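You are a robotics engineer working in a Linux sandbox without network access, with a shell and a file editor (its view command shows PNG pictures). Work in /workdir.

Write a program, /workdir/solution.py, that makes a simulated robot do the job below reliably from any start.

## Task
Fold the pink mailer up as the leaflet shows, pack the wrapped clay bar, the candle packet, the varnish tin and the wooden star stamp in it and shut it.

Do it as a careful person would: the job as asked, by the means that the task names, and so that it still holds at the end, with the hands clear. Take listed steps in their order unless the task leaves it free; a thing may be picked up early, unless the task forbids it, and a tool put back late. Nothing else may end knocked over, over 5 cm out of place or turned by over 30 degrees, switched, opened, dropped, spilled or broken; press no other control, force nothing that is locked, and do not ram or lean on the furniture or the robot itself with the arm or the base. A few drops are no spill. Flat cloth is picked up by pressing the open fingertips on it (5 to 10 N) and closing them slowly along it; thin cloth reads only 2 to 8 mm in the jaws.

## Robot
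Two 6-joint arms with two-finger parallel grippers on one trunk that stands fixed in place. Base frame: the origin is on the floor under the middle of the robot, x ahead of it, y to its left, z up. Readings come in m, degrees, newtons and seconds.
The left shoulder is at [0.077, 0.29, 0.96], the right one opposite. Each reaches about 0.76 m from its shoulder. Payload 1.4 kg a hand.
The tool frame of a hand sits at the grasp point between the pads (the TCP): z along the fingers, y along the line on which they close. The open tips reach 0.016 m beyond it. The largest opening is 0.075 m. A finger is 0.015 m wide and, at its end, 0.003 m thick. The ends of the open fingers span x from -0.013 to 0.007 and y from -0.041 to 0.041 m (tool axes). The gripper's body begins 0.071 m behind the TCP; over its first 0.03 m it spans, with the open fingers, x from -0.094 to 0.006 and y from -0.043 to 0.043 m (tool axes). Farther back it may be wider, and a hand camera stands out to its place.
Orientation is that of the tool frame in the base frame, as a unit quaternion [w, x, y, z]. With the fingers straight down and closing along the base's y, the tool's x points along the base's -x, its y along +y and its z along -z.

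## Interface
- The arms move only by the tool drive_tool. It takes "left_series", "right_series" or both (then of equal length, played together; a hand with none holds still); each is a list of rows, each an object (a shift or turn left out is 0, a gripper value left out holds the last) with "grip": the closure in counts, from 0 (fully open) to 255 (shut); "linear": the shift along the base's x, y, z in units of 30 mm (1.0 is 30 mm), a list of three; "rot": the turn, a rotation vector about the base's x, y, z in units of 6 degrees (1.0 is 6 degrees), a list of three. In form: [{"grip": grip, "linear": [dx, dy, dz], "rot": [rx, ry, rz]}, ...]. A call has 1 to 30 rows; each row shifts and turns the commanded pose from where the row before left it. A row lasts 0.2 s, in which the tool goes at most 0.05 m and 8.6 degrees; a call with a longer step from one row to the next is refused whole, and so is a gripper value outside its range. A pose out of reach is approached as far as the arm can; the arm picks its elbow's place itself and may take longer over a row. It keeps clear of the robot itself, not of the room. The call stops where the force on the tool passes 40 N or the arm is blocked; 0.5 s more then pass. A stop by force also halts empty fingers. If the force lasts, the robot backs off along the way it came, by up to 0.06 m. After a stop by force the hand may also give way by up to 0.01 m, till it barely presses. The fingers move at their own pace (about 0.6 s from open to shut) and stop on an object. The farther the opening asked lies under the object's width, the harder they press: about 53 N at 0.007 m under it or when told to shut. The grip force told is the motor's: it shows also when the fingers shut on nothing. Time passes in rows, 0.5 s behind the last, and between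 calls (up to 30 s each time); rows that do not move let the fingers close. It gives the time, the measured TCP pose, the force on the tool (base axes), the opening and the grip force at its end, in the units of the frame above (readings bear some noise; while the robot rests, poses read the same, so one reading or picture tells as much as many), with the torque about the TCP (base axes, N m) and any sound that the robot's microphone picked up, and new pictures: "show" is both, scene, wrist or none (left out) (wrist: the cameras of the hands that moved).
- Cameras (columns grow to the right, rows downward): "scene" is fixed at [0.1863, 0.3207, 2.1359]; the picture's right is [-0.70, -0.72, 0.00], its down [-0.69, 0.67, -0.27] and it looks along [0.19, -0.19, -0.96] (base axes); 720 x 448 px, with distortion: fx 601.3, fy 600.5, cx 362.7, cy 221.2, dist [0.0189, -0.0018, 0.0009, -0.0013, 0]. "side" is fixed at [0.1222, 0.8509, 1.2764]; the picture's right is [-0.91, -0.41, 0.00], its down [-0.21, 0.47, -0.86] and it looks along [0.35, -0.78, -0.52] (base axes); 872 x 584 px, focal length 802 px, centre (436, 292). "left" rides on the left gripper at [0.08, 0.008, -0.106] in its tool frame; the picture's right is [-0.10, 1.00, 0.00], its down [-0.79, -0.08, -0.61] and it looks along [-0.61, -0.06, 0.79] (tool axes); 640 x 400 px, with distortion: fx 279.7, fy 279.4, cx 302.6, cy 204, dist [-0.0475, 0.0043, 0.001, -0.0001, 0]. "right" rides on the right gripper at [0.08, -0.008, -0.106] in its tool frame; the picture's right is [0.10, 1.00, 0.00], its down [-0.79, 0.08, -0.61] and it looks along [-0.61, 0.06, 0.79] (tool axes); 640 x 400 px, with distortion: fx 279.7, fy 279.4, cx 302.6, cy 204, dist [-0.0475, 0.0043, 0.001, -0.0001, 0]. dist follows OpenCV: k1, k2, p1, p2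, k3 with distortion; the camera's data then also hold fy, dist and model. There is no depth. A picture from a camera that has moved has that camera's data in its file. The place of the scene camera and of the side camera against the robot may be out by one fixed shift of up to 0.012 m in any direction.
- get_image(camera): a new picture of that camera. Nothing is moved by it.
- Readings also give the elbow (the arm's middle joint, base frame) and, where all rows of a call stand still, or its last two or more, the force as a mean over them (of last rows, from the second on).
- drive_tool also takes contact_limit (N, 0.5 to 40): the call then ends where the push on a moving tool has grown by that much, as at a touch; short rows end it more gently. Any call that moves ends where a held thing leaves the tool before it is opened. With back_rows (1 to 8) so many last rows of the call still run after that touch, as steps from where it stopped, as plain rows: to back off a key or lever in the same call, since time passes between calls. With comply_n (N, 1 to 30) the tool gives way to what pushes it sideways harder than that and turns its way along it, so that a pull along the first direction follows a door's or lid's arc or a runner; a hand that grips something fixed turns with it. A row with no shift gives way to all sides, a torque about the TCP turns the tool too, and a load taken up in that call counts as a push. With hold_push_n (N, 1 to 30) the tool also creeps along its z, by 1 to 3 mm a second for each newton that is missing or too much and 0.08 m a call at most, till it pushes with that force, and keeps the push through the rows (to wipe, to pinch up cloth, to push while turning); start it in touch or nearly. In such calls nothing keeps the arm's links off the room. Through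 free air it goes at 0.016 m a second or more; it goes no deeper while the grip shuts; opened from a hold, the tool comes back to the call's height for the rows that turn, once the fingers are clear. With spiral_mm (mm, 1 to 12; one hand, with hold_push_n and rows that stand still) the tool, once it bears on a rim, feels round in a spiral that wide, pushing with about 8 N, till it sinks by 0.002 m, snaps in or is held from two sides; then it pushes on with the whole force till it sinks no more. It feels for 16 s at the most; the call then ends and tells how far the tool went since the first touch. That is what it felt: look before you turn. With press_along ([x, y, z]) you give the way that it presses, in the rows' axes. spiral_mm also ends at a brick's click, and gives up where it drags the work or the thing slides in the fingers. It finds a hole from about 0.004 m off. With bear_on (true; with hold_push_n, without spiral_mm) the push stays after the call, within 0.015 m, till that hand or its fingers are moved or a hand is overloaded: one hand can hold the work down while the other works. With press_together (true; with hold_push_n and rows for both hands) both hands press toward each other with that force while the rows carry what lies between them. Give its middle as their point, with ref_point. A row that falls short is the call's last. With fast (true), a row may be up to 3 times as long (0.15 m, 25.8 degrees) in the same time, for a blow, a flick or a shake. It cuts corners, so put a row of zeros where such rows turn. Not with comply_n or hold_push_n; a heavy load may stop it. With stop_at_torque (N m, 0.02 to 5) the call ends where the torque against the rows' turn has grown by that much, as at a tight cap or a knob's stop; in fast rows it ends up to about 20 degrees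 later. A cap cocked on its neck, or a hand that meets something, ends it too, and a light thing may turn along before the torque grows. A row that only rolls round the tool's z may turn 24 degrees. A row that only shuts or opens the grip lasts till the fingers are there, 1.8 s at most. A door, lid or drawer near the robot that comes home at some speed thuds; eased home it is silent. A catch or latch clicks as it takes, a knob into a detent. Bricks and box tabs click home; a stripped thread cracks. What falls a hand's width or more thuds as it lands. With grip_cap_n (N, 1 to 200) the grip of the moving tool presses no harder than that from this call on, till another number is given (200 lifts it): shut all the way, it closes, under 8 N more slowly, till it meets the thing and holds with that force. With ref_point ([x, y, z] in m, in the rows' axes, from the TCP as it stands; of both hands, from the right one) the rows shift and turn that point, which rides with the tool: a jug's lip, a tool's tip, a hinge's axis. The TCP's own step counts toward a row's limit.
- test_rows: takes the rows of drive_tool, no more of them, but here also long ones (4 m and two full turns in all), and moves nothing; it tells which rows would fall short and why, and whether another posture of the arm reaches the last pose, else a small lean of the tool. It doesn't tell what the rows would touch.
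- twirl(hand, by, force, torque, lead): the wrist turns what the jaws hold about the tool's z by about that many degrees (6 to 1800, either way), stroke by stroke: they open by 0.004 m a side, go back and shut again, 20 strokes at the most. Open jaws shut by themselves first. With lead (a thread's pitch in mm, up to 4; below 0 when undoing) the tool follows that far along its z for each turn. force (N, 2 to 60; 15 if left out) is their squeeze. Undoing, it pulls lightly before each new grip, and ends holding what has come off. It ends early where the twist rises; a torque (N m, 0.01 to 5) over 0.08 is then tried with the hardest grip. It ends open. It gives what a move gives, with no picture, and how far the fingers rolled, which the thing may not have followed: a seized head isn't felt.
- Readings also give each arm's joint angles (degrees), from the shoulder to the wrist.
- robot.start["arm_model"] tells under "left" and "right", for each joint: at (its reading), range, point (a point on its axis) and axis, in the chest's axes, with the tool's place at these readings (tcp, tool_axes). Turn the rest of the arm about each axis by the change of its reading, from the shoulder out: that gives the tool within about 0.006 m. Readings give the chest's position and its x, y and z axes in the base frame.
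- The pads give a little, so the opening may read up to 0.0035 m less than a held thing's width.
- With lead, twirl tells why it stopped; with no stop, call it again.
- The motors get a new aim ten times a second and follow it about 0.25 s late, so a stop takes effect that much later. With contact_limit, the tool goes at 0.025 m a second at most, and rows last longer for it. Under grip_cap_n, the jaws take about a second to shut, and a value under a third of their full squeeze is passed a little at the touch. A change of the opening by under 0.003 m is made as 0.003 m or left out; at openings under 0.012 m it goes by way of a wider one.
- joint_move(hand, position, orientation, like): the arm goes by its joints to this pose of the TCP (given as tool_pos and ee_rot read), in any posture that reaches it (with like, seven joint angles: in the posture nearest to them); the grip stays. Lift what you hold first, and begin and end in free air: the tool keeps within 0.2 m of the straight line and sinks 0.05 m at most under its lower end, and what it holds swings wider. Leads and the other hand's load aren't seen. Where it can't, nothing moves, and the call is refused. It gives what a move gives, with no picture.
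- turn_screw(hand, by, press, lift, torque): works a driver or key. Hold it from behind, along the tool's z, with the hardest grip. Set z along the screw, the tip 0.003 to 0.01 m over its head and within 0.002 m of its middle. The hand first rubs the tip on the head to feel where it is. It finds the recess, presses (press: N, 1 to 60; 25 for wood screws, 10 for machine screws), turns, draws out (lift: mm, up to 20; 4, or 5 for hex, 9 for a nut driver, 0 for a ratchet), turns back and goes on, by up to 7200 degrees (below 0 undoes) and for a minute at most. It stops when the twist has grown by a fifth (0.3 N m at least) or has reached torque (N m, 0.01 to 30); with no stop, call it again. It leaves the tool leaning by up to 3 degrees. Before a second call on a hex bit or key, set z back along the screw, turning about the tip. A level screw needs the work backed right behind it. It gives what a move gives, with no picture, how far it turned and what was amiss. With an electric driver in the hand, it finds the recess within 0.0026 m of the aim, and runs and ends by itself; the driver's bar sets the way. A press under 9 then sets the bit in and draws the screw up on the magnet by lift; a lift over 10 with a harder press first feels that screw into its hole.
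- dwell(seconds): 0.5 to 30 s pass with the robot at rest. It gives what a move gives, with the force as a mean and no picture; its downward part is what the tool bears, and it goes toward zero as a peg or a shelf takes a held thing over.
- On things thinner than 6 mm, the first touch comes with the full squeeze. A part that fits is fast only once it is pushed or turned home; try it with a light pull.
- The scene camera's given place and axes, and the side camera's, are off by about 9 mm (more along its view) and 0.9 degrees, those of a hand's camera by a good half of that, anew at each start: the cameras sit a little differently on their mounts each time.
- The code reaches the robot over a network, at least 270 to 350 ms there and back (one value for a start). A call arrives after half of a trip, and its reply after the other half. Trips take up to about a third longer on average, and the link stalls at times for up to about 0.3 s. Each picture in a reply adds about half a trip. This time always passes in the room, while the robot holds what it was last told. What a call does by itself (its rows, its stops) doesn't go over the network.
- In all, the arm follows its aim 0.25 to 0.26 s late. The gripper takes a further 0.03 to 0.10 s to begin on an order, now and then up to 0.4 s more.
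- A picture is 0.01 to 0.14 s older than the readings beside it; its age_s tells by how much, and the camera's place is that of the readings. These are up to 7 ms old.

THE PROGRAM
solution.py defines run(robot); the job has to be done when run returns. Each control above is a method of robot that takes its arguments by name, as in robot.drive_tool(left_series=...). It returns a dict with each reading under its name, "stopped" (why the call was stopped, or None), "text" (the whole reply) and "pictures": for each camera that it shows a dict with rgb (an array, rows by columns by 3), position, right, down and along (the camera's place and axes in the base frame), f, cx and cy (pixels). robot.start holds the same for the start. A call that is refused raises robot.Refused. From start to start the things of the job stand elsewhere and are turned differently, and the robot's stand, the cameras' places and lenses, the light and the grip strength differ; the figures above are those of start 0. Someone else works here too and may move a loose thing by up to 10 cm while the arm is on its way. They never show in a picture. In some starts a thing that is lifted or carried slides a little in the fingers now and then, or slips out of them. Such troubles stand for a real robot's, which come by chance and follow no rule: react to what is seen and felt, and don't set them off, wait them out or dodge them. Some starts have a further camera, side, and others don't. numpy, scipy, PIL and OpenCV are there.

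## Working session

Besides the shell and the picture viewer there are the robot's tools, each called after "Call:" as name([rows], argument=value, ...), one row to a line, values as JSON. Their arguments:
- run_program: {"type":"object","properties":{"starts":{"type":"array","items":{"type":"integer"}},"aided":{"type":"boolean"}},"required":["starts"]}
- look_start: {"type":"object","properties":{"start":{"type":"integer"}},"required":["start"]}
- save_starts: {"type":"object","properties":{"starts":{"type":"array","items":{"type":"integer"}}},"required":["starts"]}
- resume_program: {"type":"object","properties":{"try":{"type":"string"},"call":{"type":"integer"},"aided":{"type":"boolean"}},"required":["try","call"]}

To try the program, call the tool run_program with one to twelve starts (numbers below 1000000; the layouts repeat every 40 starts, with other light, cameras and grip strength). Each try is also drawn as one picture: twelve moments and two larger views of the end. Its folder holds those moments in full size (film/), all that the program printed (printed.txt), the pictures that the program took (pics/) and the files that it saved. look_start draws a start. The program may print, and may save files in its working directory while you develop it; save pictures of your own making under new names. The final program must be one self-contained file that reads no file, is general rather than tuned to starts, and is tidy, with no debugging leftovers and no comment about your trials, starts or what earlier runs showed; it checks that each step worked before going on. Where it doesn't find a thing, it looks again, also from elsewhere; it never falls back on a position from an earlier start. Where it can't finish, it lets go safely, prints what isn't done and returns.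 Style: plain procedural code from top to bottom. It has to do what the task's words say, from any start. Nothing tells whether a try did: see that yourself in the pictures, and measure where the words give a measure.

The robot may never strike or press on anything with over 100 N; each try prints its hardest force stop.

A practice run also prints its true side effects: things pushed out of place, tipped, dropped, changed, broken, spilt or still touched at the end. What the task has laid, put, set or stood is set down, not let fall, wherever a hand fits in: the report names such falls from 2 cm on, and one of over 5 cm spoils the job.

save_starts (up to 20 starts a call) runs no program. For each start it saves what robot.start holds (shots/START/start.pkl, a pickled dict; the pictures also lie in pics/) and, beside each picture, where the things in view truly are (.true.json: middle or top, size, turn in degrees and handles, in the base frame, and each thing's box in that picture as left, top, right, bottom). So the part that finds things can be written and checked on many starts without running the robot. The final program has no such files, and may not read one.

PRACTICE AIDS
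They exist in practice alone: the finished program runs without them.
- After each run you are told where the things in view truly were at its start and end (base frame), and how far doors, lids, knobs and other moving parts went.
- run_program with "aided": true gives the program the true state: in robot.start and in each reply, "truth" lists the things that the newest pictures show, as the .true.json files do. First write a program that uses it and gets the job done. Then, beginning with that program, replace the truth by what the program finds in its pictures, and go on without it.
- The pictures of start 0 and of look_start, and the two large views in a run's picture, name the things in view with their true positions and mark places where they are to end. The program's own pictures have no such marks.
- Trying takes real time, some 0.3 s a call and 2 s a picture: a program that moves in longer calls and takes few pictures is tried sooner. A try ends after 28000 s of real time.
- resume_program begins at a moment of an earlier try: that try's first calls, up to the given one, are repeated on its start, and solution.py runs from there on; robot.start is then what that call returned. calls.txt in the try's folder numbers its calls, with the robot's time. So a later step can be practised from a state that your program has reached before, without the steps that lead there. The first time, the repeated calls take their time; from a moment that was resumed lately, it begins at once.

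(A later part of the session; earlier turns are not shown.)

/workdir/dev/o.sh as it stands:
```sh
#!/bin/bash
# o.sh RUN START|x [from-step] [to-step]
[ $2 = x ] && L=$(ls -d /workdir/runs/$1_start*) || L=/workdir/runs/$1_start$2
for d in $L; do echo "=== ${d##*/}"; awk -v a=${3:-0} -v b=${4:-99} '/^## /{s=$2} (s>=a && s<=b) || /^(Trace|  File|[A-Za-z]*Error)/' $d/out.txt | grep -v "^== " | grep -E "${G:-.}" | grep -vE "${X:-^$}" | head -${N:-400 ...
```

```bash
cd /workdir && ls runs/089_start67 | head -30; sed -n 303,310p runs/089_start67/calls.txt | cut -c1-260; cat dev/hooks.py
```

```text
calls.txt
ck_01_112.5.pkl
ck_02_143.4.pkl
ck_03_171.7.pkl
ck_04_173.6.pkl
ck_05_175.6.pkl
ck_06_342.6.pkl
ck_07_427.6.pkl
ck_08_530.7.pkl
ck_09_615.2.pkl
film
film.png
out.txt
pics
printed.txt
solution.py
v_001_item.pkl
v_002_item.pkl
v_003_item.pkl
v_004_item.pkl
v_005_inspect.pkl
v_006_inspect.pkl
v_007_inspect.pkl
v_008_inspect.pkl
v_009_inspect.pkl
v_010_inspect.pkl
v_011_inspect.pkl
v_012_inspect.pkl
v_013_inspect.pkl
v_014_inspect.pkl
303 626.7 s drive_tool
304 628.4 s drive_tool
305 630.0 s drive_tool
306 633.1 s drive_tool
307 636.2 s drive_tool
308 639.2 s drive_tool
309 639.6 s get_image
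310 641.1 s drive_tool


# ======================= DEV
import sys, os, pickle, time, glob, traceback
np.set_printoptions(precision=1, suppress=True, linewidth=220)
SHORT={'left wall top':'LT','left inner wall':'LI','left outer wall':'LO','left front ear':'LFE','left back ear':'LBE','front wall':'F','back wall':'B','left lid wing':'LW','right front ear':'RFE','lid':'LID','tuck flap':'TK','right lid wing':'RW','right back ear':'RBE','right outer wall':'RO','right wall top':'RT','right inner wall':'RI'}
FOLD={'front wall':'front','back wall':'back','lid':'lid','tuck flap':'tuck'}
for s_ in HANDS: FOLD.update({f'{s_} front ear':f'{s_} front ear',f'{s_} back ear':f'{s_} back ear',f'{s_} outer wall':f'{s_} wall',f'{s_} wall top':f'{s_} top',f'{s_} inner wall':f'{s_} inner',f'{s_} lid wing':f'{s_} wing'})
ABBR={v: SHORT[k] for k, v in FOLD.items()}
TRUE_NAME={'clay bar':'wrapped clay bar','candle packet':'candle packet','varnish tin':'varnish tin','star stamp':'wooden star stamp'}
D = dict(n=0, T={}, seen=[], step=0, k=0)
OPT = dict(lean=False, stop=99, pics=True, tries=None, cams='scene', only='')
_call = call
def call(name, **arguments):
    try: reply = _call(name, **arguments)
    except Setback: print('   ! refused', name); raise
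    D['n'] += 1
    if reply.get('pictures') and reply.get('truth'):
        D['seen'] = [t['name'] for t in reply['truth']]
        for t in reply['truth']: D['T'][t['name']] = dict(t, n=D['n'])
    ex = [l for l in reply['text'].split('\n') if l and not l.startswith(('left_','right_','clock','chest','left joints','right joints', 'stops so far'))]
    if name != 'get_image' and ex: print('   !', D['n'], name, ' '.join(ex)[:260])
    return reply
def slim(view):
    return {k: view[k] for k in ('name', 'lens', 'focus', 'centre', 'pose', 'q') if k in view}
def packed_view(view):
    return dict(slim(view), png=cv2.imencode('.png', view['rgb'].astype(np.uint8)[:, :, ::-1], [cv2.IMWRITE_PNG_COMPRESSION, 1])[1], hid=cv2.imencode('.png', view['hidden'])[1])
def state():
    keep = {k: v for k, v in S.items() if k not in ('robot', 'reply')}
    keep['sightings'] = [(slim(v), m, b) for v, m, b in S['sightings']]
    keep['fingertips'] = {h: (slim(v), p) for h, (v, p) in S['fingertips'].items()}
    return keep
def checkpoint(name):
    call('dwell', seconds=0.5)
    pickle.dump((state(), D), open(f'ck_{name}_{S["reply"]["clock"]:.1f}.pkl', 'wb'))
    print(f'== {name} call {D["n"]} clock {S["reply"]["clock"]:.0f} cpu {time.process_time():.0f}')
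def restore(robot):
    start = os.getcwd().split('_')[-1]
    f = sorted(glob.glob(f'/workdir/runs/*_{start}/ck_*_{robot.start["clock"]:.1f}.pkl'))[-1]
    keep, d = pickle.load(open(f, 'rb'))
    S.clear(); S.update(keep); D.update(d); S.update(robot=robot, reply=robot.start)
    print('restored', f)
def gauged(t):
    p = np.array([t['centre'][0]*1000, t['centre'][1]*1000, t['yaw']])
    if 'gauge' not in D: return p
    b0, t0 = D['gauge']; da = wrap(b0[2] - t0[2])
    return np.r_[b0[:2] + about_z(da)[:2, :2] @ (p[:2] - t0[:2]), wrap(p[2] + da)]
def tbox():
    return gauged(D['T']['pink mailer'])
def tfolds(age=1):
    return {v: D['T']['pink mailer '+k]['now'] for k, v in FOLD.items() if D['T'].get('pink mailer '+k, {}).get('n', -9) >= D['n'] - age}
def angles():
    if 'pink mailer' not in D['T']: return ''
    m = D['T']['pink mailer']; e = change_to(S['box'], tbox()); e[:2] = e[:2] @ about_z(S['box'][2])[:2, :2]
    return f"dM{e.round().astype(int)} t{m['tilt']:.0f} " + ' '.join(f"{ABBR[n]}={v:.0f}" for n, v in tfolds(len(OPT['cams'].split()) - 1).items() if abs(v) > 2.5 and (not OPT['only'] or ABBR[n] in OPT['only'].split()))
def local(p, box=None):
    box = S['box'] if box is None else box
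    return (np.asarray(p) - [box[0], box[1], TABLE]) @ about_z(box[2])
def felt(h):
    arm = S[h]; q = read_joints(h); place, axes, points, lines = chain(arm, q)
    J = np.cross(lines, place + axes @ TIP - points) / 1000
    tau = np.radians(arm['aim'] - q - arm['bias']) * STIFFNESS
    w = 1 / (np.radians(arm['dead']) * STIFFNESS)
    return np.linalg.lstsq(J * w[:, None], tau * w, rcond=None)[0]
def rep(tag, *hands, pic=None):
    pic = pic if OPT['pics'] and D['T'] else None
    if pic:
        for c in OPT['cams'].split(): call('get_image', camera=c)
    o = f"[{D['n']}] {tag}"
    for h in hands:
        t, a = tip_now(h); m, b = tip_meant(h); Q = about_z(S['box'][2])
        o += f" |{h[0]} {local(t).round().astype(int)} e{((t-m)@Q).round().astype(int)} F{(felt(h)@Q).round().astype(int)} w{S['reply'][h+'_width']*1000:.1f}"
    print(o, '|', angles() if pic else '')
def dump(kind, **what):
    D['k'] += 1
    pickle.dump(what, open(f'v_{D["k"]:03d}_{kind}.pkl', 'wb'))
    return D['k']
_find_item = find_item
def find_item(view, name, near, within, floor=0.0):
    D_last['item'] = (view, name, np.array(near), within, floor)
    return _find_item(view, name, near, within, floor)
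D_last = {}
def note(kind, *a):
    aided = 'pink mailer' in D['T']
    if kind == 'survey':
        if aided:
            D.pop('gauge', None); t = tbox(); D['gauge'] = (S['box'].copy(), t)
        rim = rims(panel_poses((0, 0, 0), {}), [0, 0, 1e5])[0] - TABLE * UP
        res = [f"{v['name'][0]}{len(m[0])}:{np.sqrt(np.mean(misses(v, placed(b, rim), m, camera_pose(S[v['name']], v['q'])) ** 2)):.1f}" for v, m, b in S['sightings']]
        print('survey', S['box'], 'true', t if aided else '', ' '.join(res), 'tips', list(S['fingertips']))
    if kind == 'inspect':
        views, doubtful, seen = a
        truth = (tbox(), tfolds()) if aided else None
        k = dump('inspect', views=[packed_view(v) for v in views], box=S['box'], folds=S['folds'], doubtful=doubtful, seen=seen, truth=truth, items=S['items'], step=D['step'])
        o, bad = f"[{D['n']}] inspect v{k} ", seen is None
        if seen is None: o += 'NONE '
        elif aided:
            e = change_to(seen[0], truth[0]); off = {ABBR[n]: round(v - truth[1].get(n, v)) for n, v in seen[1].items()}
            o += f"err{e} " + ' '.join(f'{n}{v:+d}' for n, v in off.items() if abs(v) > 5)
            bad = np.abs(e / [4, 4, 2.5]).max() > 1 or max(map(abs, off.values()), default=0) > 20
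        else: o += f'{seen[0]} ' + ' '.join(f'{ABBR[n]}={v:.0f}' for n, v in seen[1].items())
        if aided: o += f' || {truth[0]} ' + ' '.join(f'{ABBR[n]}={v:.0f}' for n, v in truth[1].items() if abs(v) > 2.5)
        if aided and bad and OPT['lean']:
            seen = truth[0], {n: truth[1].get(n, fold(n)) for n in [*S['folds'], *doubtful]}; o += ' SUBST'
        print(o)
        return seen
    if kind == 'item':
        name, hand, item = a
        truth = gauged(D['T'][TRUE_NAME[name]]) if TRUE_NAME[name] in D['T'] else None
        k = dump('item', view=packed_view(D_last['item'][0]), args=D_last['item'][1:], item=item, truth=truth)
        o = f"[{D['n']}] item v{k} {name} {hand} {item}"
        if item is not None and truth is not None:
            sym = {'varnish tin': 1e-6, 'star stamp': 90}.get(name, 180)
            o += f' err{np.r_[item[:2] - truth[:2], (item[2] - truth[2] + sym / 2) % sym - sym / 2]}'
        elif truth is not None:
            o += f' true{truth}'
            if OPT['lean']: item = truth; o += ' SUBST'
        print(o)
        return item
    if kind == 'unmoved': print(f"[{D['n']}] unmoved {a[0]:.0f} {change_to(a[1])}")
    if kind == 'packed':
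        name = a[0]; t = D['T'].get(TRUE_NAME[name])
        print(f"[{D['n']}] packed {name} {in_mailer(S['items'][name])} {wrap(S['items'][name][2] - S['box'][2]):.0f}", f"true {local(np.r_[gauged(t)[:2], t['centre'][2] * 1000], tbox())} {wrap(gauged(t)[2] - tbox()[2]):.0f}" if t else '')
    if kind == 'setback':
        print('   at', '>'.join(f'{f.name}:{f.lineno}' for f in traceback.extract_tb(a[0].__traceback__)[1:] if f.name not in ('insist', 'drive', 'send', 'move')))
        rep('setback', *HANDS, pic='scene') if S['box'] is not None else None
        D['setbacks'] = D.get('setbacks', 0) + 1
        if OPT['tries'] is not None and D['setbacks'] > OPT['tries']: raise SystemExit
_persist = persist
def persist(creases, step, *arguments):
    D_last['i'] = i = D_last.get('i', -1) + 1
    if i < D['step']: return
    if i >= OPT['stop']: checkpoint(f'{i:02d}'); raise SystemExit
    if i > D['step'] or not i:
        D['step'] = i
        if i: checkpoint(f'{i:02d}')
    print('##', i, step.__name__, *arguments)
    _persist(creases, step, *arguments)
    if step.__name__ == 'get_ready': print('edge', S['edge'], 'leaflet', S['leaflet'], 'B', S['sideways'], 'A', S['station'], {n[:3]: v.round() for n, v in S['items'].items()})
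_run, _set_up = run, set_up_arms
def run(robot):
    global set_up_arms
    sys.stdout = open('out.txt', 'w', buffering=1)
    for t in robot.start.get('truth') or []: D['T'][t['name']] = t
    if robot.start['clock'] > 0.3: set_up_arms = restore
    try: _run(robot)
    except SystemExit: print('stopped early'); return
    except Exception: print(traceback.format_exc()); return
    rep('END', pic='scene'); print('clock', S['reply']['clock'], 'cpu', time.process_time())
```

```bash
cd /workdir && G="light|Setback.*ease" W=70 dev/o.sh 089 x 9 10 | grep -v Setback | awk '{printf "%s ", ($1=="===")? "\n"$2 : $1$3$4"/"$(NF-1)} END{print ""}'; G="light" W=70 dev/o.sh 088 x 9 10 | awk '{printf "%s ", ($1=="===")? "\n"$2 : $1$3$4"/"$(NF-1)} END{print ""}'
```

```text
089_start42 [330]g12.7|l/w2.6 [359]g9.5|r/w9.2 [404]g9.8|l/w9.2 
089_start43 [316]g13.3|r/w2.6 [341]g11.8|l/w9.0 [384]g11.6|r/w9.0 
089_start49 [356]g12.6|l/w2.6 [383]g9.9|r/w9.2 [428]g9.6|l/w9.2 
089_start52 [338]g13.2|r/w2.5 [405]g11.7|r/w9.2 
089_start57 [339]g13.2|l/w2.5 [364]g8.9|r/w9.2 [408]g33.8|l/w8.7 [409]g33.6|l/w8.7 [410]g33.8|l/w8.7 at/at 
089_start58 [316]g12.5|r/w2.6 [341]g42.6|l/w8.6 [342]g42.6|l/w8.6 [343]g43.3|l/w8.6 at/at [386]g10.3|r/w9.2 
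089_start64 [312]g12.1|l/w2.5 [337]g9.2|r/w9.2 [380]g9.1|l/w9.2 
089_start67 [306]g26.3|l/w2.2 [307]g26.7|l/w2.2 [308]g26.3|l/w2.2 at/at [338]g25.9|l/w2.2 [339]g26.5|l/w2.2 [340]g26.3|l/w2.2 at/at [370]g26.3|l/w1.1 [371]g26.5|l/w1.1 [372]g26.7|l/w1.1 at/at [407]g25.6|l/w1.1 [408]g26.2|l/w1.1 [409]g26.5|l/w1.1 at/at 
089_start69 [337]g12.2|r/w2.7 [366]g10.5|l/w9.2 [413]g10.7|r/w9.2 
089_start72 
089_start74 [320]g14.4|r/w2.5 [364]g29.8|r/w2.2 [365]g29.9|r/w2.2 [366]g29.3|r/w2.2 at/at [396]g13.4|r/w2.5 
089_start78 [330]g12.0|r/w2.7 [356]g9.7|l/w9.1 [401]g34.0|r/w2.3 [402]g34.4|r/w2.3 [403]g34.1|r/w2.3 at/at [434]g50.4|r/w0.8 [435]g50.9|r/w0.8 [436]g50.4|r/w0.8 at/at [468]g24.1|r/w0.4 [469]g24.3|r/w0.4 [470]g25.2|r/w0.4 at/at 

088_start1 [412]g54.6|r/0 [416]g13.2|r/0 
088_start10 [317]g60.0|r/-1 [321]g14.4|r/-2 
088_start12 
088_start16 [330]g9.0|l/-2 [389]g9.3|l/2] [398]g14.0|l/4 
088_start18 [314]g9.5|r/-1 [322]g33.7|r/0 [352]g3.0|r/0] [356]g36.3|r/-1 [387]g2.0|r/0] [391]g37.8|r/0] [421]g2.3|r/0] 
088_start2 [324]g9.4|l/-2 [333]g33.5|l/-1 [364]g1.6|l/dM[-2 [368]g52.9|l/dM[-2 [399]g1.4|l/0 [403]g58.5|l/0 [438]g3.2|l/0 
088_start21 [358]g59.8|r/0] [362]g14.2|r/0] 
088_start24 
088_start3 [322]g7.6|r/-2 [330]g12.8|r/-2 [398]g53.4|r/-1 [402]g12.9|r/-1 [471]g7.9|r/0] [537]g8.0|r/-2 
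088_start34 
088_start8 [326]g56.0|l/-2 [330]g14.0|l/0] [384]g56.1|l/-1 [388]g13.0|l/-1 
088_start9 
```

```bash
cd /workdir && X="wing \||^ *at " W=210 N=62 dev/o.sh 089 42 16 17
```

```text
=== 089_start42
## 16 fold_lid_flaps
[525] unmoved -467 [4 -3.5 0 ]
[527] pinch front wall |l [-49 -55 25] e[1 2 0] F[-1 -1 1] w2.3 | 
[532] inspect v28 err[-1.5 -0.5 -0 ] F-6 || [428.7 1.3 -89.4] F=90 B=89 LFE=90 LBE=90 LO=90 LT=89 LI=90 RFE=90 RT=87
[535] pinch tuck flap |r [42 114 176] e[2 8 3] F[-2 4 -3] w2.0 | 
[537] tuck |r [41 109 134] e[1 -2 -11] F[-3 3 -6] w2.0 |l [-51 -57 23] e[-1 0 -2] F[0 0 -11] w2.0 | dM[1 -2 0] F=90 B=90 LID=-50 TK=130 LFE=90 LBE=90 LO=90 LT=89 LI=90
[540] lid |r [42 13 176] e[2 -3 -4] F[-4 3 -6] w2.0 |l [-51 -56 24] e[-1 0 -2] F[0 0 -12] w2.0 | dM[1 -2 0] F=90 LID=4 TK=67 LFE=90 LBE=90 LO=90 LT=89 LI=90 RT=87
[548] inspect v29 err[-1.9 0.8 -0.5] || [428.7 1.3 -89.4] LID=4 TK=67 LFE=90 LO=90 LT=89 RO=90 RT=87 RI=92
[559] crimp |l [-59 52 118] e[2 3 4] F[-1 -1 0] w5.0 |r [46 13 176] e[4 -3 -4] F[-2 0 -6] w2.0 | dM[-3 -7 0] B=91 LID=7 TK=65 LFE=90 LBE=90 LO=90 LT=89 LI=91 LW=172
[564] left tuck |r [197 36 189] e[2 5 -1] F[1 -2 2] w30.0 |l [-61 51 117] e[1 4 2] F[0 0 -6] w5.0 | dM[-3 -7 -2] B=91 LID=7 TK=65 LFE=90 LBE=90 LO=90 LT=89 LI=91 LW=172
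[575] crimp |r [60 56 120] e[-1 7 5] F[1 -2 0] w5.3 |l [-62 53 117] e[-1 6 2] F[0 0 -7] w5.0 | dM[-2 -11 -2] LID=8 TK=57 LBE=90 LT=89 LI=91 LW=172 RBE=90 RT=87 RI=92 RW=172
[582] shifted |r [190 1 113] e[2 -1 -2] F[0 0 1] w56.1 |l [-61 54 118] e[-1 4 3] F[4 1 -9] w5.0 | dM[-2 -11 -2] B=91 LID=5 TK=57 LFE=90 LBE=90 LO=90 LT=89 LI=91 LW=172 RT=87
[589] inspect v30 err[-1 -0.3 0 ] || [425.6 -1.7 -69.4] F=90 LID=-3 TK=57 LW=104 RFE=90 RBE=90 RO=90 RT=87 RI=92 RW=100
## 17 shut_lid
[593] prop |l [-2 98 13] e[-6 5 -3] F[3 -1 -18] w64.7 | dM[0 -1 0] B=91 LID=-3 LBE=90 LO=90 LT=89 LI=91 LW=104 RBE=90 RI=92 RW=100
[597] close (8, 76) [0 0 0] |r [-4 39 178] e[1 -1 -2] F[0 -1 -1] w45.9 | dM[0 -1 0] B=91 LID=11 TK=70 LBE=90 LO=90 LT=89 LI=91 LW=104 RBE=90 RW=100
[599] close (20, 84) [-0 0 0] |r [-4 17 164] e[1 3 0] F[-2 1 -4] w45.9 | dM[0 -1 0] B=91 LID=23 TK=79 LBE=90 LO=90 LT=89 LI=91 LW=103 RBE=90 RW=100
[601] close (34, 92) [-0.2 0.1 -0.1] |r [-3 -4 140] e[2 3 1] F[-2 2 -5] w46.2 | dM[0 -1 0] B=91 LID=38 TK=91 LBE=90 LO=90 LI=91 LW=103 RBE=90 RT=87 RW=100
[603] close (42, 102) [-0.4 0.2 0 ] |r [-2 -12 123] e[3 3 -1] F[-2 3 -7] w42.2 | dM[1 -8 -1] F=90 B=91 LID=49 TK=93 LBE=90 LI=91 LW=103 RBE=90 RT=87 RW=100
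[605] close (48, 112) [-0.5 0.4 0.1] |r [-2 -19 111] e[3 0 -2] F[-2 5 -7] w39.6 | dM[1 -8 -1] F=90 B=91 LID=57 TK=99 LBE=90 LT=89 LW=103 RBE=90 RT=87 RW=100
[607] close (55, 113) [-0.6 0.6 0.1] |r [-2 -23 102] e[3 0 -1] F[-3 6 -9] w39.6 | dM[1 -8 -1] F=90 B=91 LID=62 TK=98 LBE=90 LW=103 RFE=90 RBE=90 RT=87 RW=100
[609] close (62, 113) [-0.7 0.7 0.4] |r [-1 -30 88] e[4 -2 -5] F[-3 6 -8] w37.3 | dM[1 -8 -1] F=91 B=91 LID=67 TK=96 LBE=90 LW=103 RFE=90 RT=87 RI=92 RW=100
[611] close (68, 113) [-0.7 1 0.6] |r [-1 -33 79] e[4 -3 -5] F[-3 7 -7] w40.6 | dM[1 -8 -1] F=91 B=91 LID=72 TK=91 LBE=90 LW=103 RFE=90 RT=87 RI=92 RW=100
[613] close (71, 113) [-0.6 1.3 0.7] |r [-1 -34 75] e[4 -3 -4] F[-6 11 -12] w40.6 | dM[1 -8 -1] F=91 B=91 LID=74 TK=90 LBE=90 LW=103 RFE=90 RT=87 RI=92 RW=100
[615] press (71, -33, 0, 5.5) |r [3 -45 62] e[5 -10 -12] F[-1 2 -6] w40.3 | dM[1 -8 -1] F=91 B=91 LID=82 TK=69 LBE=90 LW=103 RFE=90 RT=87 RI=92 RW=100
[617] press (71, -27, 4, 5.5) |r [4 -45 60] e[6 -9 -15] F[2 -3 1] w44.6 | dM[1 -8 -1] F=91 B=91 LID=84 TK=65 LBE=90 RFE=90 RO=90 RT=87 RI=92 RW=100
[619] press (72, -20, 9, 5.5) |r [5 -48 62] e[6 -8 -14] F[1 -3 0] w49.8 | dM[1 -8 -1] F=91 B=91 LID=84 TK=65 LBE=90 RFE=90 RO=90 RT=87 RI=92 RW=100
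[621] press (75, -12, 14, 6) |r [5 -50 64] e[6 -6 -11] F[1 -2 -1] w54.8 | dM[1 -8 -1] F=91 B=91 LID=85 TK=61 LBE=90 RFE=90 RO=90 RT=87 RI=92 RW=100
[623] press (82, -4, 20, 8) |r [5 -52 65] e[6 -2 -5] F[0 -1 -5] w60.7 | dM[1 -8 -1] F=91 B=91 LID=86 TK=54 LBE=90 RFE=90 RO=90 RT=87 RI=92 RW=100
[625] press (90, 0, 24, 12) |r [6 -53 65] e[7 -1 4] F[-1 0 -11] w64.4 | dM[1 -8 -1] F=91 B=91 LID=87 TK=44 LBE=90 RFE=90 RO=90 RT=87 RI=92 RW=100
[627] pressed |r [1 -48 138] e[2 4 -3] F[1 -2 3] w64.7 | dM[1 -8 -1] F=91 B=91 LID=53 TK=54 LBE=90 LO=90 LI=91 LW=103 RBE=90 RW=100
[629] home |r [13 -67 26] e[18 -29 -37] F[-1 0 -8] w0.0 | dM[1 -8 -2] F=91 B=91 LID=83 TK=73 LBE=90 RFE=90 RO=90 RT=87 RI=92 RW=100
[636] inspect v31 err[-0.5 -0.6 0.8] TK+25 || [430.6 0.2 -66.4] F=91 B=90 LID=46 TK=69 RFE=90 RBE=90 RO=90 RT=87 RI=92 RW=100
Setback: the lid has not stayed shut
[637] setback |l [-500 40 244] e[-1 1 4] F[0 0 -5] w65.3 |r [162 4 118] e[6 -1 0] F[-1 0 -4] w74.9 | dM[0 -1 1] F=91 B=90 LID=46 TK=69 RFE=90 RBE=90 RO=90 RT=87 RI=92 RW=100
[645] inspect v32 err[-1.1 1.9 0.4] TK+6 || [430.6 0.2 -66.4] F=91 B=90 LID=46 TK=69 LFE=90 LBE=90 LO=90 LT=88 LI=91 LW=103
[649] prop |l [-1 98 13] e[-5 5 -3] F[2 -1 -17] w65.3 | dM[-2 0 0] B=90 LID=46 LBE=90 LO=90 LT=88 LI=91 LW=103 RBE=90 RI=92 RW=100
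[653] close (42, 102) [-0.2 -0.1 0.5] |r [-3 -13 120] e[1 3 -4] F[0 3 -4] w42.2 | dM[-3 -7 -1] F=91 B=90 LID=61 TK=69 LBE=90 LT=88 LW=103 RBE=90 RT=87 RW=100
[655] close (48, 112) [-0.4 -0 0.8] |r [-1 -17 110] e[3 1 -3] F[-1 4 -4] w39.3 | dM[-3 -7 -1] F=91 B=90 LID=69 TK=69 LBE=90 LT=88 LW=103 RBE=90 RT=87 RW=100
[657] close (55, 113) [-0.6 0.1 1.1] |r [-1 -23 99] e[4 0 -4] F[-2 5 -5] w39.3 | dM[-3 -7 -1] F=91 B=90 LID=75 TK=69 LBE=90 LT=88 LW=103 RFE=90 RT=87 RW=100
[659] close (62, 113) [-0.9 0.2 1.5] |r [-2 -27 89] e[3 0 -4] F[-1 4 -4] w39.3 | dM[-3 -7 -1] F=91 B=90 LID=82 TK=69 LBE=90 LT=88 LW=103 RFE=90 RT=87 RW=100
[661] close (68, 113) [-0.9 0.3 1.5] |r [-3 -29 84] e[2 1 0] F[-2 5 -4] w39.3 | dM[-3 -7 -1] F=91 B=90 LID=85 TK=62 LBE=90 LT=88 LW=103 RFE=90 RT=87 RW=100
[663] close (71, 113) [-0.8 0.3 1.1] |r [-7 -30 83] e[-2 1 5] F[-1 5 -4] w39.3 | dM[-3 -7 -1] F=91 B=90 LID=86 TK=58 LFE=90 LBE=90 LT=88 LW=103 RT=87 RW=100
[665] close (71, 113) [-0.7 0.4 0.7] |r [-6 -30 83] e[-1 2 5] F[-1 6 -4] w39.3 | dM[-3 -7 -1] F=91 B=90 LID=86 TK=58 LFE=90 LBE=90 LT=88 LW=103 RT=87 RW=100
[667] close (71, 113) [-0.5 0.5 0.3] |r [-6 -30 83] e[-1 1 4] F[-1 5 -5] w39.3 | dM[-3 -7 -1] F=91 B=90 LID=86 TK=58 LFE=90 LBE=90 LT=88 LW=103 RT=87 RW=100
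[669] press (71, -33, 0, 5.5) |r [-1 -48 69] e[5 -17 -14] F[0 1 -3] w39.3 | dM[-3 -7 -1] F=91 B=91 LID=80 TK=61 LBE=90 LW=103 RFE=90 RT=87 RI=92 RW=100
[671] press (71, -27, 4, 5.5) |r [1 -47 64] e[7 -14 -20] F[2 -4 5] w43.2 | dM[-3 -7 -1] F=91 B=91 LID=83 TK=61 LBE=90 LW=103 RFE=90 RT=87 RI=92 RW=100
[673] press (72, -20, 9, 5.5) |r [1 -49 65] e[7 -13 -19] F[2 -3 5] w48.5 | dM[-3 -7 -1] F=91 B=91 LID=83 TK=61 LBE=90 LW=103 RFE=90 RT=87 RI=92 RW=100
[675] press (75, -12, 14, 6) |r [1 -50 66] e[7 -10 -17] F[2 -2 5] w53.5 | dM[-3 -7 -1] F=91 B=91 LID=85 TK=61 LFE=90 LBE=90 LW=103 RFE=90 RT=87 RW=100
[677] press (82, -4, 20, 8) |r [1 -52 67] e[7 -7 -11] F[1 -1 -1] w59.4 | dM[-3 -7 -1] F=91 B=91 LID=85 TK=56 LBE=90 LW=103 RFE=90 RT=87 RI=92 RW=100
[679] press (90, 0, 24, 12) |r [2 -53 67] e[7 -5 -3] F[0 0 -7] w63.4 | dM[-3 -7 -1] F=91 B=91 LID=86 TK=47 LBE=90 LW=103 RFE=90 RT=87 RI=92 RW=100
[681] pressed |r [-5 -43 148] e[1 4 -1] F[1 -1 3] w63.4 | dM[-3 -7 -1] B=91 LID=54 TK=54 LBE=90 LO=90 LT=88 LI=91 LW=103 RBE=90 RW=100
[683] home |r [9 -70 25] e[15 -31 -38] F[0 1 -5] w0.0 | dM[-3 -7 -2] F=91 B=91 LID=82 TK=72 LFE=90 LBE=90 RFE=90 RT=87 RI=92 RW=100
[690] inspect v33 err[-0.7 0.3 0.7] TK+23 || [434.6 -0.8 -63.4] F=91 B=90 LID=46 TK=69 RFE=90 RBE=90 RO=90 RT=87 RI=92 RW=100
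Setback: the lid has not stayed shut
[691] setback |l [-496 61 241] e[2 0 1] F[-1 -1 1] w66.0 |r [153 1 120] e[2 1 1] F[0 0 -2] w74.9 | dM[-1 0 1] F=91 B=90 LID=46 TK=69 RFE=90 RBE=90 RO=90 RT=87 RI=92 RW=100
[699] inspect v34 err[-0.9 2.3 0.1] || [434.6 -0.8 -63.4] F=91 B=90 LID=46 TK=69 LFE=90 LBE=90 LO=90 LT=88 LI=91 LW=103
[703] prop |l [0 96 14] e[-4 4 -3] F[1 0 -16] w65.3 | dM[-2 0 0] B=90 LID=46 LBE=90 LO=90 LT=88 LI=91 LW=103 RBE=90 RI=92 RW=100
[707] close (42, 102) [-0.2 -0.1 0.5] |r [-4 -13 120] e[1 3 -4] F[0 3 -2] w42.2 | dM[-2 -6 -1] F=91 B=90 LID=62 TK=69 LBE=90 LT=88 LW=103 RBE=90 RT=87 RW=100
[709] close (48, 112) [-0.3 -0.1 0.8] |r [-3 -19 109] e[2 -1 -4] F[0 4 -2] w39.3 | dM[-2 -6 -1] F=91 B=90 LID=69 TK=69 LBE=90 LT=88 LW=103 RBE=90 RT=87 RW=100
[711] close (55, 113) [-0.5 0 1.2] |r [-1 -25 98] e[3 -1 -5] F[-1 5 -4] w39.3 | dM[-2 -6 -1] F=91 B=90 LID=76 TK=69 LBE=90 LT=88 LW=103 RFE=90 RT=87 RW=100
[713] close (62, 113) [-0.7 0.1 1.8] |r [-1 -29 87] e[4 -1 -6] F[-2 5 -4] w39.3 | dM[-2 -6 -1] F=91 B=90 LID=83 TK=69 LBE=90 LT=88 LW=103 RFE=90 RT=87 RW=100
```

```bash
cd /workdir && X="wing \||^ *at " W=210 N=22 dev/o.sh 089 49 16 17;  G="item|packed|Setback|##|lift|grip|put" W=200 N=40 dev/o.sh 089 69 11 13
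```

```text
=== 089_start49
## 16 fold_lid_flaps
[580] unmoved 921 [3.8 -2 0 ]
[582] pinch front wall |l [-49 -57 25] e[1 -1 -1] F[-2 -1 5] w2.1 | 
[590] inspect v34 err[1.3 -1.2 -0.4] || [427.3 4.3 -89.5] F=89 B=89 LFE=90 LBE=90 LO=90 LT=90 LI=90 RFE=90 RT=86
[593] pinch tuck flap |r [41 113 177] e[1 9 4] F[-2 3 -3] w2.1 | 
 ! 594 drive_tool stopped in row 14 (right hand): the arm was blocked
Setback: a move was cut short: stopped in row 14 (right hand): the arm was blocked
[595] setback |l [-50 -58 25] e[0 0 0] F[2 0 -16] w2.1 |r [40 109 134] e[0 0 0] F[-4 5 -7] w2.0 | dM[2 0 0] F=89 B=89 LID=-51 TK=132 LFE=90 LBE=90 LO=90 LT=89 LI=90
[609] inspect v35 err[1 2.4 -0 ] LID+19 TK-63 LW-6 || [431.2 -30.7 -105.5] F=89 B=89 LID=-31 TK=76 LFE=90 LBE=90 LO=90 LT=89 LI=90
[612] unmoved 368 [-2.1 -3.8 0 ]
[614] pinch front wall |l [-48 -57 25] e[2 0 -1] F[-1 -1 3] w2.1 | 
[622] inspect v36 err[0.3 -1.2 0.1] RW-7 || [426.4 -0.8 -90.5] F=89 B=89 LFE=90 LBE=90 LO=90 LT=89 LI=90 RFE=90 RT=86
[625] pinch tuck flap |r [41 96 197] e[1 7 6] F[-1 0 -2] w1.9 | 
 ! 626 drive_tool stopped in row 15 (right hand): the arm was blocked
Setback: a move was cut short: stopped in row 15 (right hand): the arm was blocked
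[627] setback |l [-51 -58 25] e[0 0 0] F[1 0 -15] w2.1 |r [42 105 122] e[0 0 0] F[-3 3 -6] w1.8 | dM[1 0 0] F=89 B=89 LID=-60 TK=139 LFE=90 LBE=90 LO=90 LT=89 LI=90
stopped early
=== 089_start69
## 11 pack clay bar
[444] item v23 clay bar left [406.9 377.5 -32.5] err[2.4 1.7 -0.3]
[448] grip |l [-379 -9 6] e[1 0 -2] F[0 1 -4] w61.8 | 
[457] packed clay bar [-31.6 21.9] -1 true [-31 21 12] -180
## 12 pack candle packet
[467] item v25 candle packet left [305.4 353.6 -31.4] err[1.5 1.3 -0.2]
[471] grip |l [-355 -115 5] e[1 -2 -3] F[0 0 -3] w59.4 | 
Setback: the candle packet is not in sight
Setback: the candle packet is not in sight
Setback: the candle packet is not in sight
Setback: the candle packet is not in sight
```

```bash
cd /workdir && W=220 N=40 dev/o.sh 089 69 12 12; cat src/c_things.py
```

```text
=== 089_start69
## 12 pack candle packet
[464] inspect v24 err[-1.1 0.8 -0.2] || [425.4 0.1 -89.1] F=89 B=89 LID=-31 LFE=90 LBE=90 LO=90 LT=89 LI=91
[467] item v25 candle packet left [305.4 353.6 -31.4] err[1.5 1.3 -0.2]
[469] down |l [-355 -114 6] e[1 -1 -2] F[0 0 -4] w72.9 | 
[471] grip |l [-355 -115 5] e[1 -2 -3] F[0 0 -3] w59.4 | 
[472] carried |l [-216 -11 41] e[-1 -2 -2] F[1 -1 2] w59.4 | 
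[473] unmoved 1766 [5.7 -2.9 0 ]
[474] carried |l [-26 -25 35] e[1 0 0] F[0 1 -4] w59.4 | 
[475] set |l [-28 -27 8] e[-1 -3 1] F[1 1 -7] w59.4 | 
Setback: the candle packet is not in sight
 at pack:2208>look_for:1295
[527] setback |l [-303 13 175] e[0 -2 -1] F[1 1 5] w74.5 |r [303 9 177] e[-1 0 2] F[0 0 2] w74.8 | dM[-1 -1 0] LBE=90 LO=90 LT=89 LI=91 RBE=90 RO=90 RT=89 RI=90
[535] inspect v26 err[-1.1 1.2 -0.1] || [425.4 0.1 -89.1] F=89 B=89 LID=-31 LFE=90 LBE=90 LO=90 LT=89 LI=91
Setback: the candle packet is not in sight
 at pack:2199>look_for:1295
[587] setback |l [-304 17 177] e[-1 1 2] F[1 0 1] w74.5 |r [304 8 177] e[0 0 2] F[-1 0 2] w74.8 | dM[-1 -1 0] LBE=90 LO=90 LT=89 RFE=90 RBE=90 RO=90 RT=89 RI=90
[596] inspect v27 err[-0.9 0.8 -0.2] || [425.4 0.1 -89.1] F=89 B=89 LID=-31 LFE=90 LBE=90 LO=90 LT=89 LI=91
Setback: the candle packet is not in sight
 at pack:2199>look_for:1295
[650] setback |l [-304 17 177] e[0 2 2] F[1 0 4] w74.5 |r [305 8 175] e[1 0 1] F[-1 0 2] w74.8 | dM[-1 -1 0] LBE=90 LO=90 LT=89 LI=91 RBE=90 RO=90 RT=89 RI=90
[659] inspect v28 err[-1.8 0.8 -0.2] || [425.4 0.1 -89.1] F=89 B=89 LID=-31 LFE=90 LBE=90 LO=90 LT=89 LI=91
Setback: the candle packet is not in sight
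 at pack:2199>look_for:1295
[708] setback |l [-303 17 176] e[0 1 1] F[1 0 2] w74.5 |r [304 11 174] e[0 1 0] F[-1 0 2] w74.8 | dM[-1 -2 0] LBE=90 LO=90 LT=89 LI=91 RBE=90 RO=90 RT=89 RI=90
stopped early


# ---------------------------------------------------------------- carrying the things

CARRY = 34.0        # just high enough to pass over the others
# Where each thing lies in the mailer, clear of the lid's wings, and the hand's pitch that fits between the walls there.
PACKED = {"clay bar": (-27, 24, 23), "candle packet": (-27, -25, 17), "varnish tin": (39, 24, 23), "star stamp": (39, -25, 17)}


def in_mailer(points):
    return (np.asarray(points)[..., :2] - S["box"][:2]) @ about_z(S["box"][2])[:2, :2]


def floor_under(item):
    return CARD * (np.abs(in_mailer(item)) < [90, 56]).all()


def is_packed(name):
    return (np.abs(in_mailer(placed(S["items"][name], flat(item_outline(name)))) - [0, 4]) < [69, 55]).all()


def look_for(name, views=None):
    """Find a thing in the pictures at hand, or else with the hands' cameras, wherever it has got to."""
    near = S["items"].get(name, S["box"])
    targets = [placed(near, [0, 0, 0])] + [np.array([x, y, TABLE]) for x in (380, 600) for y in (330, -330)]
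    searches = [overviews("left" if target[1] > 0 else "right", target) for target in targets]
    for view in chained(views or [look("scene")], *searches):
        item = find_item(view, name, near, 560)
        if item is not None:
            S["items"][name] = item
            return
    raise Setback("the " + name + " is not in sight")


def span_of(name, item, heading):
    """How wide a thing is between the pads of a hand with this heading."""
    outline = item_outline(name) @ about_z(item[2] - heading)[:2, :2].T
    rim = np.linspace(outline, np.roll(outline, 1, 0), 40).reshape(-1, 2)
    return np.ptp(rim[np.abs(rim[:, 0]) < 8, 1])


def around_item(name, item, heading, pitch, lift=0.0, back=0.0):
    """A waypoint with the open jaws on either side of a thing, or so far above and back from there."""
    axes, slant = attitude(heading, pitch), np.sin(np.radians(pitch))
    tip = placed([*item[:2], heading], [5 * slant, 0, floor_under(item) + 7 + 4 * abs(slant) + lift])
    return to(tip - back * axes[:, 2], axes, min(span_of(name, item, heading) + (14 if floor_under(item) else 28), OPEN), free=back > 0)


def grips(name, item, for_packing):
    """The ways to take a thing, best first, each as hand, heading and pitch."""
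    oblong, options = ITEMS[name][0] > ITEMS[name][1], []
    turns = range(0, 360, 15) if name == "varnish tin" else (90, 270) if for_packing and oblong else range(0, 360, 90)
    skews, pitches = ([0], [PACKED[name][2]]) if for_packing else ([0, -20, 20, -40, 40], [20, 5, 35, -12, 44, 52, -28])
    for hand, quarter, skew, pitch in product(HANDS, turns, skews, pitches):
        heading, way = item[2] + quarter + skew, item[:2] - S[hand]["point"][0][:2]
        off = abs(wrap(heading - bearing(way)))
        if off < 112 and np.linalg.norm(way) < 720 and (span := span_of(name, item, heading)) < 64:
            options.append((off / 60 + abs(pitch - 20) / 25 + abs(skew) / 10 + (span > 50)
                            + abs(item[1] - 300 * SIDE[hand]) / 100, hand, heading, pitch))
    around = {hand: surroundings(hand, name) for hand in HANDS}
    for _, hand, heading, pitch in sorted(options):
        if all(is_free(hand, around_item(name, item, heading, pitch, *off), around[hand], -4 if floor_under(item) else 3)
               for off in ((0, 0), (CARRY, 0), (35, 45))):
            yield hand, heading, pitch


def pick_up(name, plan):
    """Look closely at a thing and grip it as the plan says; gives the hand and what the plan gave."""
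    for _ in range(4):
        hand, heading, pitch, goal = plan(name)
        expected = S["items"][name]
        item = find_item(glance(hand, around_item(name, expected, heading, pitch, 35, 45)), name, expected, 130, floor_under(expected))
        item = note('item', name, hand, item)
        if item is None:
            stand_aside(hand)
            look_for(name)
            continue
        S["items"][name] = item
        alike = {"varnish tin": 1e-6, "star stamp": 90}.get(name, 180)
        twist = (item[2] - expected[2] + alike / 2) % alike - alike / 2
        if np.linalg.norm(item[:2] - expected[:2]) < 20 and abs(twist) < 15:
            break
    else:
        raise Setback("the " + name + " is not where it was seen")
    way, span = around_item(name, item, heading + twist, pitch), span_of(name, item, heading + twist)
    drive(hand, to(way["tip"] + 22 * UP, way["axes"], way["width"]), step=12, rest=1)
    drive(hand, to(way["tip"] - 0.7 * astray(hand) * [1, 1, 0]), step=6, rest=2)
    rep('down', hand)
    insist(astray(hand)[2] < 7, "a finger has landed on the " + name)
    drive(hand, to(width=min(span + 8, OPEN)), rest=1)
    drive(hand, to(width=0), rest=7, grip_cap_n=15)
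    rep('grip', hand)
    insist(opening(hand) > ITEMS[name][1] - 6, "the jaws have missed the " + name)
    from_item = (tip_now(hand)[0] - placed(item, [0, 0, floor_under(item)])) @ about_z(heading + twist)
    S["load"] = (name, from_item * [1, 0, 1], pitch, wrap(item[2] - heading - twist), opening(hand))
    return hand, goal


def bearing_load(goal, lift, **manner):
    """A waypoint with the gripped thing so far above a place, given with the hand's heading."""
    _, from_item, pitch, _, _ = S["load"]
    return to(placed(goal, from_item + lift * UP), attitude(goal[2], pitch), **manner)


def carry(hand, way, lift=CARRY):
    name, _, _, _, width = S["load"]
    drive(hand, [to(tip_meant(hand)[0] + lift * UP, step=12)] + way, step=22, rest=1)
    rep('carried', hand)
    insist(opening(hand) > width - 12, "the " + name + " has slipped out of the jaws")


def set_down(hand, goal):
    name, _, _, twist, width = S["load"]
    aim = goal - np.r_[0.7 * astray(hand)[:2], 0]
    drive(hand, [bearing_load(aim, floor_under(goal) + 6, step=6), bearing_load(aim, floor_under(goal) - 1, push=-2 * UP, step=3)], rest=2)
    rep('set', hand)
    drive(hand, to(), rest=1)
    drive(hand, to(width=min(width + 11, OPEN)), rest=3, grip_cap_n=200)
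    S["load"] = None
    drive(hand, to(tip_meant(hand)[0] + 85 * UP), step=12)
    S["items"][name] = goal + [0, 0, twist]


def plan_parking(name):
    """A grip on a thing, and a bare place out of the way to which it can be carried and taken again from."""
    item = S["items"][name]
    spots = places((S["bare"] > 62) & (S["out of the way"] > 48))
    spots = spots[(spots % 20 == [10, 0]).all(1)]
    for neighbour in set(S["items"]) - {name}:
        spots = spots[np.linalg.norm(spots - S["items"][neighbour][:2], axis=1) > 100]
    for hand, heading, pitch in islice(grips(name, item, False), 12):
        shoulder, around = S[hand]["point"][0][:2], surroundings(hand, name)
        best = np.array([np.clip(340 + 3 * pitch, S["edge"] + 60, 480), 380 * SIDE[hand]])
        for spot in sorted(spots, key=lambda p: np.linalg.norm(p - best) + 0.3 * np.linalg.norm(p - item[:2]))[:120:3]:
            for swing in wrap(bearing(spot - shoulder) - heading) + np.array([45, -45, 0]):
                change = np.r_[spot - item[:2], swing]
                stages = (around_item(name, item + k * change, heading + k * swing, pitch, lift)
                          for k, lift in [(1, 0), (1, 85)] + [(k, CARRY) for k in np.arange(0.1, 1, 0.1)])
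                if abs(swing) < 170 and all(is_free(hand, way, around, 3) for way in stages) and any(grips(name, item + change, True)):
                    return hand, heading, pitch, np.r_[spot, heading + swing]
    raise Setback("there is no way to move the " + name)


def park(name):
    hand, goal = pick_up(name, plan_parking)
    carry(hand, [bearing_load(goal, CARRY), bearing_load(goal, 16, step=8)])
    set_down(hand, goal)
    item = find_item(look(hand), name, goal, 60)
    insist(item is not None, "the " + name + " is not where it was put")
    S["items"][name] = note('item', name, hand, item)


def plan_packing(name):
    grip = next(grips(name, S["items"][name], True), None)
    insist(grip, "the " + name + " cannot be gripped as it lies")
    return *grip, np.r_[placed(S["box"], [*PACKED[name][:2], 0])[:2], S["box"][2] + 90]


def put_in(name):
    """Carry a thing low to the side of the box, over its wall and to its place; see that the box is still there."""
    hand, goal = pick_up(name, plan_packing)
    gate = [np.r_[placed(S["box"], [-SIDE[hand] * x, -10, 0])[:2], goal[2]] for x in (215, 145)]
    if floor_under(S["items"][name]):
        carry(hand, [bearing_load(goal, 30, step=10)])
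    else:
        carry(hand, [bearing_load(gate[0], CARRY + 4)])
        check_unmoved()
        carry(hand, [bearing_load(gate[1], 80), bearing_load(goal, 80), bearing_load(goal, 30, step=10)], 0)
    set_down(hand, goal)
```

```bash
cd /workdir && for r in 088 089; do G="prop|close \((34|48|62|71)" W=150 dev/o.sh $r x 17 17 | sed -E 's/ (F|B|L[FBOTIW][E]?|R[FBOTIW][E]?)=[-0-9]+//g' | awk '/===/{h=$0; n=0; next} {if(n==0) print h; if (n<6) print; n++}'; done
```

```text
=== 088_start1
[676] prop |l [-1 99 15] e[-5 7 -2] F[2 -1 -17] w64.5 | dM[1 0 0] LID=-7
[684] close (34, 92) [-0.2 0.2 -0.2] |r [-2 -4 141] e[3 3 2] F[-2 3 -6] w47.8 | dM[1 0 0] LID=40 TK=86 RW=
[688] close (48, 112) [-1.3 0.3 -0.5] |r [-2 -8 118] e[3 10 5] F[-3 4 -7] w39.0 | dM[1 -8 -1] LID=40 TK=116
[692] close (62, 113) [-1.9 0.6 -0.5] |r [-2 -23 93] e[3 4 1] F[-4 6 -9] w38.1 | dM[1 -8 -1] LID=60 TK=114 
[696] close (71, 113) [-2.5 0.7 -0.1] |r [-2 -29 78] e[3 2 -1] F[-5 7 -10] w37.9 | dM[1 -8 -1] LID=70 TK=112
=== 088_start10
[606] prop |l [0 98 12] e[-4 5 -4] F[2 -1 -17] w65.3 | dM[-1 0 -1]
[614] close (34, 92) [-0.1 0.1 -0.3] |r [-4 -4 142] e[1 3 3] F[-2 2 -5] w46.0 | dM[0 0 -1] LID=40 TK=86 RW
[618] close (48, 112) [-1.2 0 -0.5] |r [-3 -7 118] e[2 11 6] F[-2 3 -6] w39.8 | dM[0 -8 0] LID=41 TK=115 RW
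[622] close (62, 113) [-1.8 0.1 -0.6] |r [-3 -24 93] e[2 4 1] F[-2 4 -6] w38.2 | dM[0 -8 0] LID=60 TK=112 R
[626] close (71, 113) [-2.5 0.1 -0.4] |r [-3 -26 81] e[2 5 2] F[-2 3 -5] w39.0 | dM[0 -7 0] LID=68 TK=115 R
=== 088_start16
[683] prop |l [-1 97 15] e[-5 5 -1] F[2 -1 -17] w65.4 | dM[2 0 0] LID=-6
[691] close (34, 92) [-0.3 -0.1 0.2] |r [-4 -2 138] e[1 4 -1] F[-1 2 -4] w47.1 | dM[2 0 0] LID=25 TK=103 R
[695] close (48, 112) [-1.2 0 -0.6] |r [-3 -7 122] e[2 11 9] F[-2 4 -7] w37.2 | dM[0 -6 1] LID=37 TK=116 RW
[699] close (62, 113) [-1.6 0.3 -1 ] |r [-3 -29 89] e[2 -1 -3] F[-1 3 -6] w37.6 | dM[0 -6 1] LID=64 TK=107 
[703] close (71, 113) [-1.8 0.4 -0.6] |r [-3 -32 76] e[2 -1 -3] F[-3 6 -8] w38.0 | dM[0 -6 1] LID=72 TK=107
=== 088_start21
[630] prop |l [-2 99 12] e[-6 6 -4] F[3 -1 -18] w65.0 | dM[-2 1 0] LID=-11
[645] prop |l [-1 98 12] e[-5 5 -4] F[2 -1 -17] w65.0 | dM[-2 2 0] LID=-11
[653] close (34, 92) [-0.3 -0.4 0.2] |r [-7 0 139] e[-2 6 0] F[-1 2 -5] w45.6 | dM[-3 2 0] LID=23 TK=106 R
[657] close (48, 112) [-1.1 -0.5 -0.5] |r [-4 -8 122] e[1 10 9] F[-1 3 -7] w39.8 | dM[-5 -3 0] LID=36 TK=116
[661] close (62, 113) [-1.7 -0.4 -0.9] |r [-3 -25 91] e[2 3 -1] F[-1 3 -6] w39.1 | dM[-5 -8 0] LID=62 TK=108
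[665] close (71, 113) [-2.2 -0.5 -0.4] |r [-3 -30 78] e[2 2 -1] F[-3 6 -8] w39.1 | dM[-6 -7 0] LID=71 TK=106
=== 088_start8
[641] prop |l [-1 100 14] e[-5 7 -3] F[3 -1 -18] w65.5 | dM[1 -1 1] LID=-13
[649] close (34, 92) [-0.5 -0.2 0.2] |r [-4 1 138] e[0 8 -1] F[-2 1 -5] w46.0 | dM[1 -1 1] LID=22 TK=108 R
[653] close (48, 112) [-1.6 -0.2 -0.6] |r [-3 -6 122] e[2 12 9] F[-2 3 -8] w39.0 | dM[1 -7 1] LID=36 TK=116 
[659] close (62, 113) [-2 -0 -0.9] |r [-3 -27 91] e[2 1 -2] F[-2 4 -8] w38.2 | dM[1 -7 1] LID=62 TK=109 RW=
[663] close (71, 113) [-2.3 -0 -0.4] |r [-3 -31 76] e[2 0 -2] F[-2 5 -7] w38.2 | dM[1 -7 1] LID=72 TK=107 R
=== 089_start42
[593] prop |l [-2 98 13] e[-6 5 -3] F[3 -1 -18] w64.7 | dM[0 -1 0] LID=-3
[601] close (34, 92) [-0.2 0.1 -0.1] |r [-3 -4 140] e[2 3 1] F[-2 2 -5] w46.2 | dM[0 -1 0] LID=38 TK=91 RW
[605] close (48, 112) [-0.5 0.4 0.1] |r [-2 -19 111] e[3 0 -2] F[-2 5 -7] w39.6 | dM[1 -8 -1] LID=57 TK=99 
[609] close (62, 113) [-0.7 0.7 0.4] |r [-1 -30 88] e[4 -2 -5] F[-3 6 -8] w37.3 | dM[1 -8 -1] LID=67 TK=96 
[613] close (71, 113) [-0.6 1.3 0.7] |r [-1 -34 75] e[4 -3 -4] F[-6 11 -12] w40.6 | dM[1 -8 -1] LID=74 TK=90
[649] prop |l [-1 98 13] e[-5 5 -3] F[2 -1 -17] w65.3 | dM[-2 0 0] LID=46
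=== 089_start43
[571] prop |l [0 96 10] e[-4 3 -6] F[3 0 -18] w64.6 | dM[0 0 0]
[579] close (34, 92) [-0.2 -0.1 0 ] |r [-4 -3 139] e[1 4 0] F[-1 1 -4] w46.1 | dM[0 0 0] LID=25 TK=102 RW=
[583] close (48, 112) [-1 0.1 -0.6] |r [-2 -10 119] e[2 9 6] F[-1 3 -6] w39.0 | dM[0 -6 0] LID=40 TK=114 RW=
[587] close (62, 113) [-1.5 0.4 -1.1] |r [-2 -25 93] e[3 2 1] F[-2 4 -7] w38.7 | dM[0 -6 0] LID=60 TK=111 R
[591] close (71, 113) [-1.7 0.7 -1 ] |r [-2 -31 78] e[3 1 -1] F[-2 4 -5] w39.0 | dM[0 -6 0] LID=71 TK=109 R
=== 089_start52
[594] prop |l [-1 100 12] e[-5 7 -5] F[2 -1 -17] w65.1 | dM[-2 0 0] LID=-4
[602] close (34, 92) [-0.1 -0 -0.2] |r [-5 -4 142] e[0 3 3] F[-2 2 -6] w46.0 | dM[-2 0 0] LID=39 TK=88 RW=
[606] close (48, 112) [-1.3 -0.2 -0.3] |r [-2 -6 117] e[3 12 4] F[-2 3 -7] w38.4 | dM[-2 -9 -1] LID=41 TK=116
[610] close (62, 113) [-2.2 -0.3 -0.2] |r [-2 -23 92] e[3 4 -1] F[-2 3 -6] w37.5 | dM[-2 -9 -1] LID=62 TK=111 RT=
[614] close (71, 113) [-2.8 -0.3 0.6] |r [-2 -30 76] e[3 1 -3] F[-2 3 -5] w39.8 | dM[-2 -9 -1] LID=73 TK=102
=== 089_start57
[598] prop |l [0 97 9] e[-4 4 -7] F[2 0 -17] w65.5 | dM[0 -1 1] LID=3 TK=52
[606] close (34, 92) [-0.7 -0.2 -0.3] |r [-4 7 145] e[1 14 6] F[-2 1 -5] w47.6 | dM[0 -1 1] LID=16 TK=109 
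[610] close (48, 112) [-1.9 0.2 -3.4] |r [-3 1 138] e[1 19 25] F[-4 5 -14] w40.3 | dM[0 -1 1] LID=22 TK=116
[614] close (62, 113) [-1.4 2.5 -10.2] |r [-4 -8 134] e[1 19 41] F[-10 15 -27] w42.0 | dM[0 -1 1] LID=26 TK=116 
[618] close (71, 113) [0.5 5.2 -18.1] |r [-8 -14 122] e[-3 18 44] F[-14 25 -38] w43.1 | dM[5 -6 2] LID=30 TK=116
[620] close (71, 113) [1.6 6.6 -22.1] |r [-8 -14 121] e[-4 17 42] F[-15 26 -40] w43.1 | dM[5 -6 2] LID=30 TK=116
=== 089_start64
[570] prop |l [0 98 13] e[-4 5 -4] F[3 0 -17] w65.1 | dM[1 -1 1] LID=-5
[578] close (34, 92) [-0.4 -0.1 0.1] |r [-4 0 139] e[1 6 0] F[-2 2 -5] w46.9 | dM[1 -1 1] LID=23 TK=105 RW
[584] close (48, 112) [-1.3 0 -0.7] |r [-3 -6 122] e[1 12 9] F[-2 4 -8] w38.0 | dM[2 -7 1] LID=37 TK=116 RW
[588] close (62, 113) [-1.8 -0 -0.6] |r [-3 -27 90] e[2 1 -3] F[-1 2 -4] w37.7 | dM[2 -7 1] LID=63 TK=110 R
[592] close (71, 113) [-2.2 -0.1 -0.1] |r [-3 -31 77] e[2 0 -1] F[-3 6 -8] w38.4 | dM[2 -7 1] LID=71 TK=107
```

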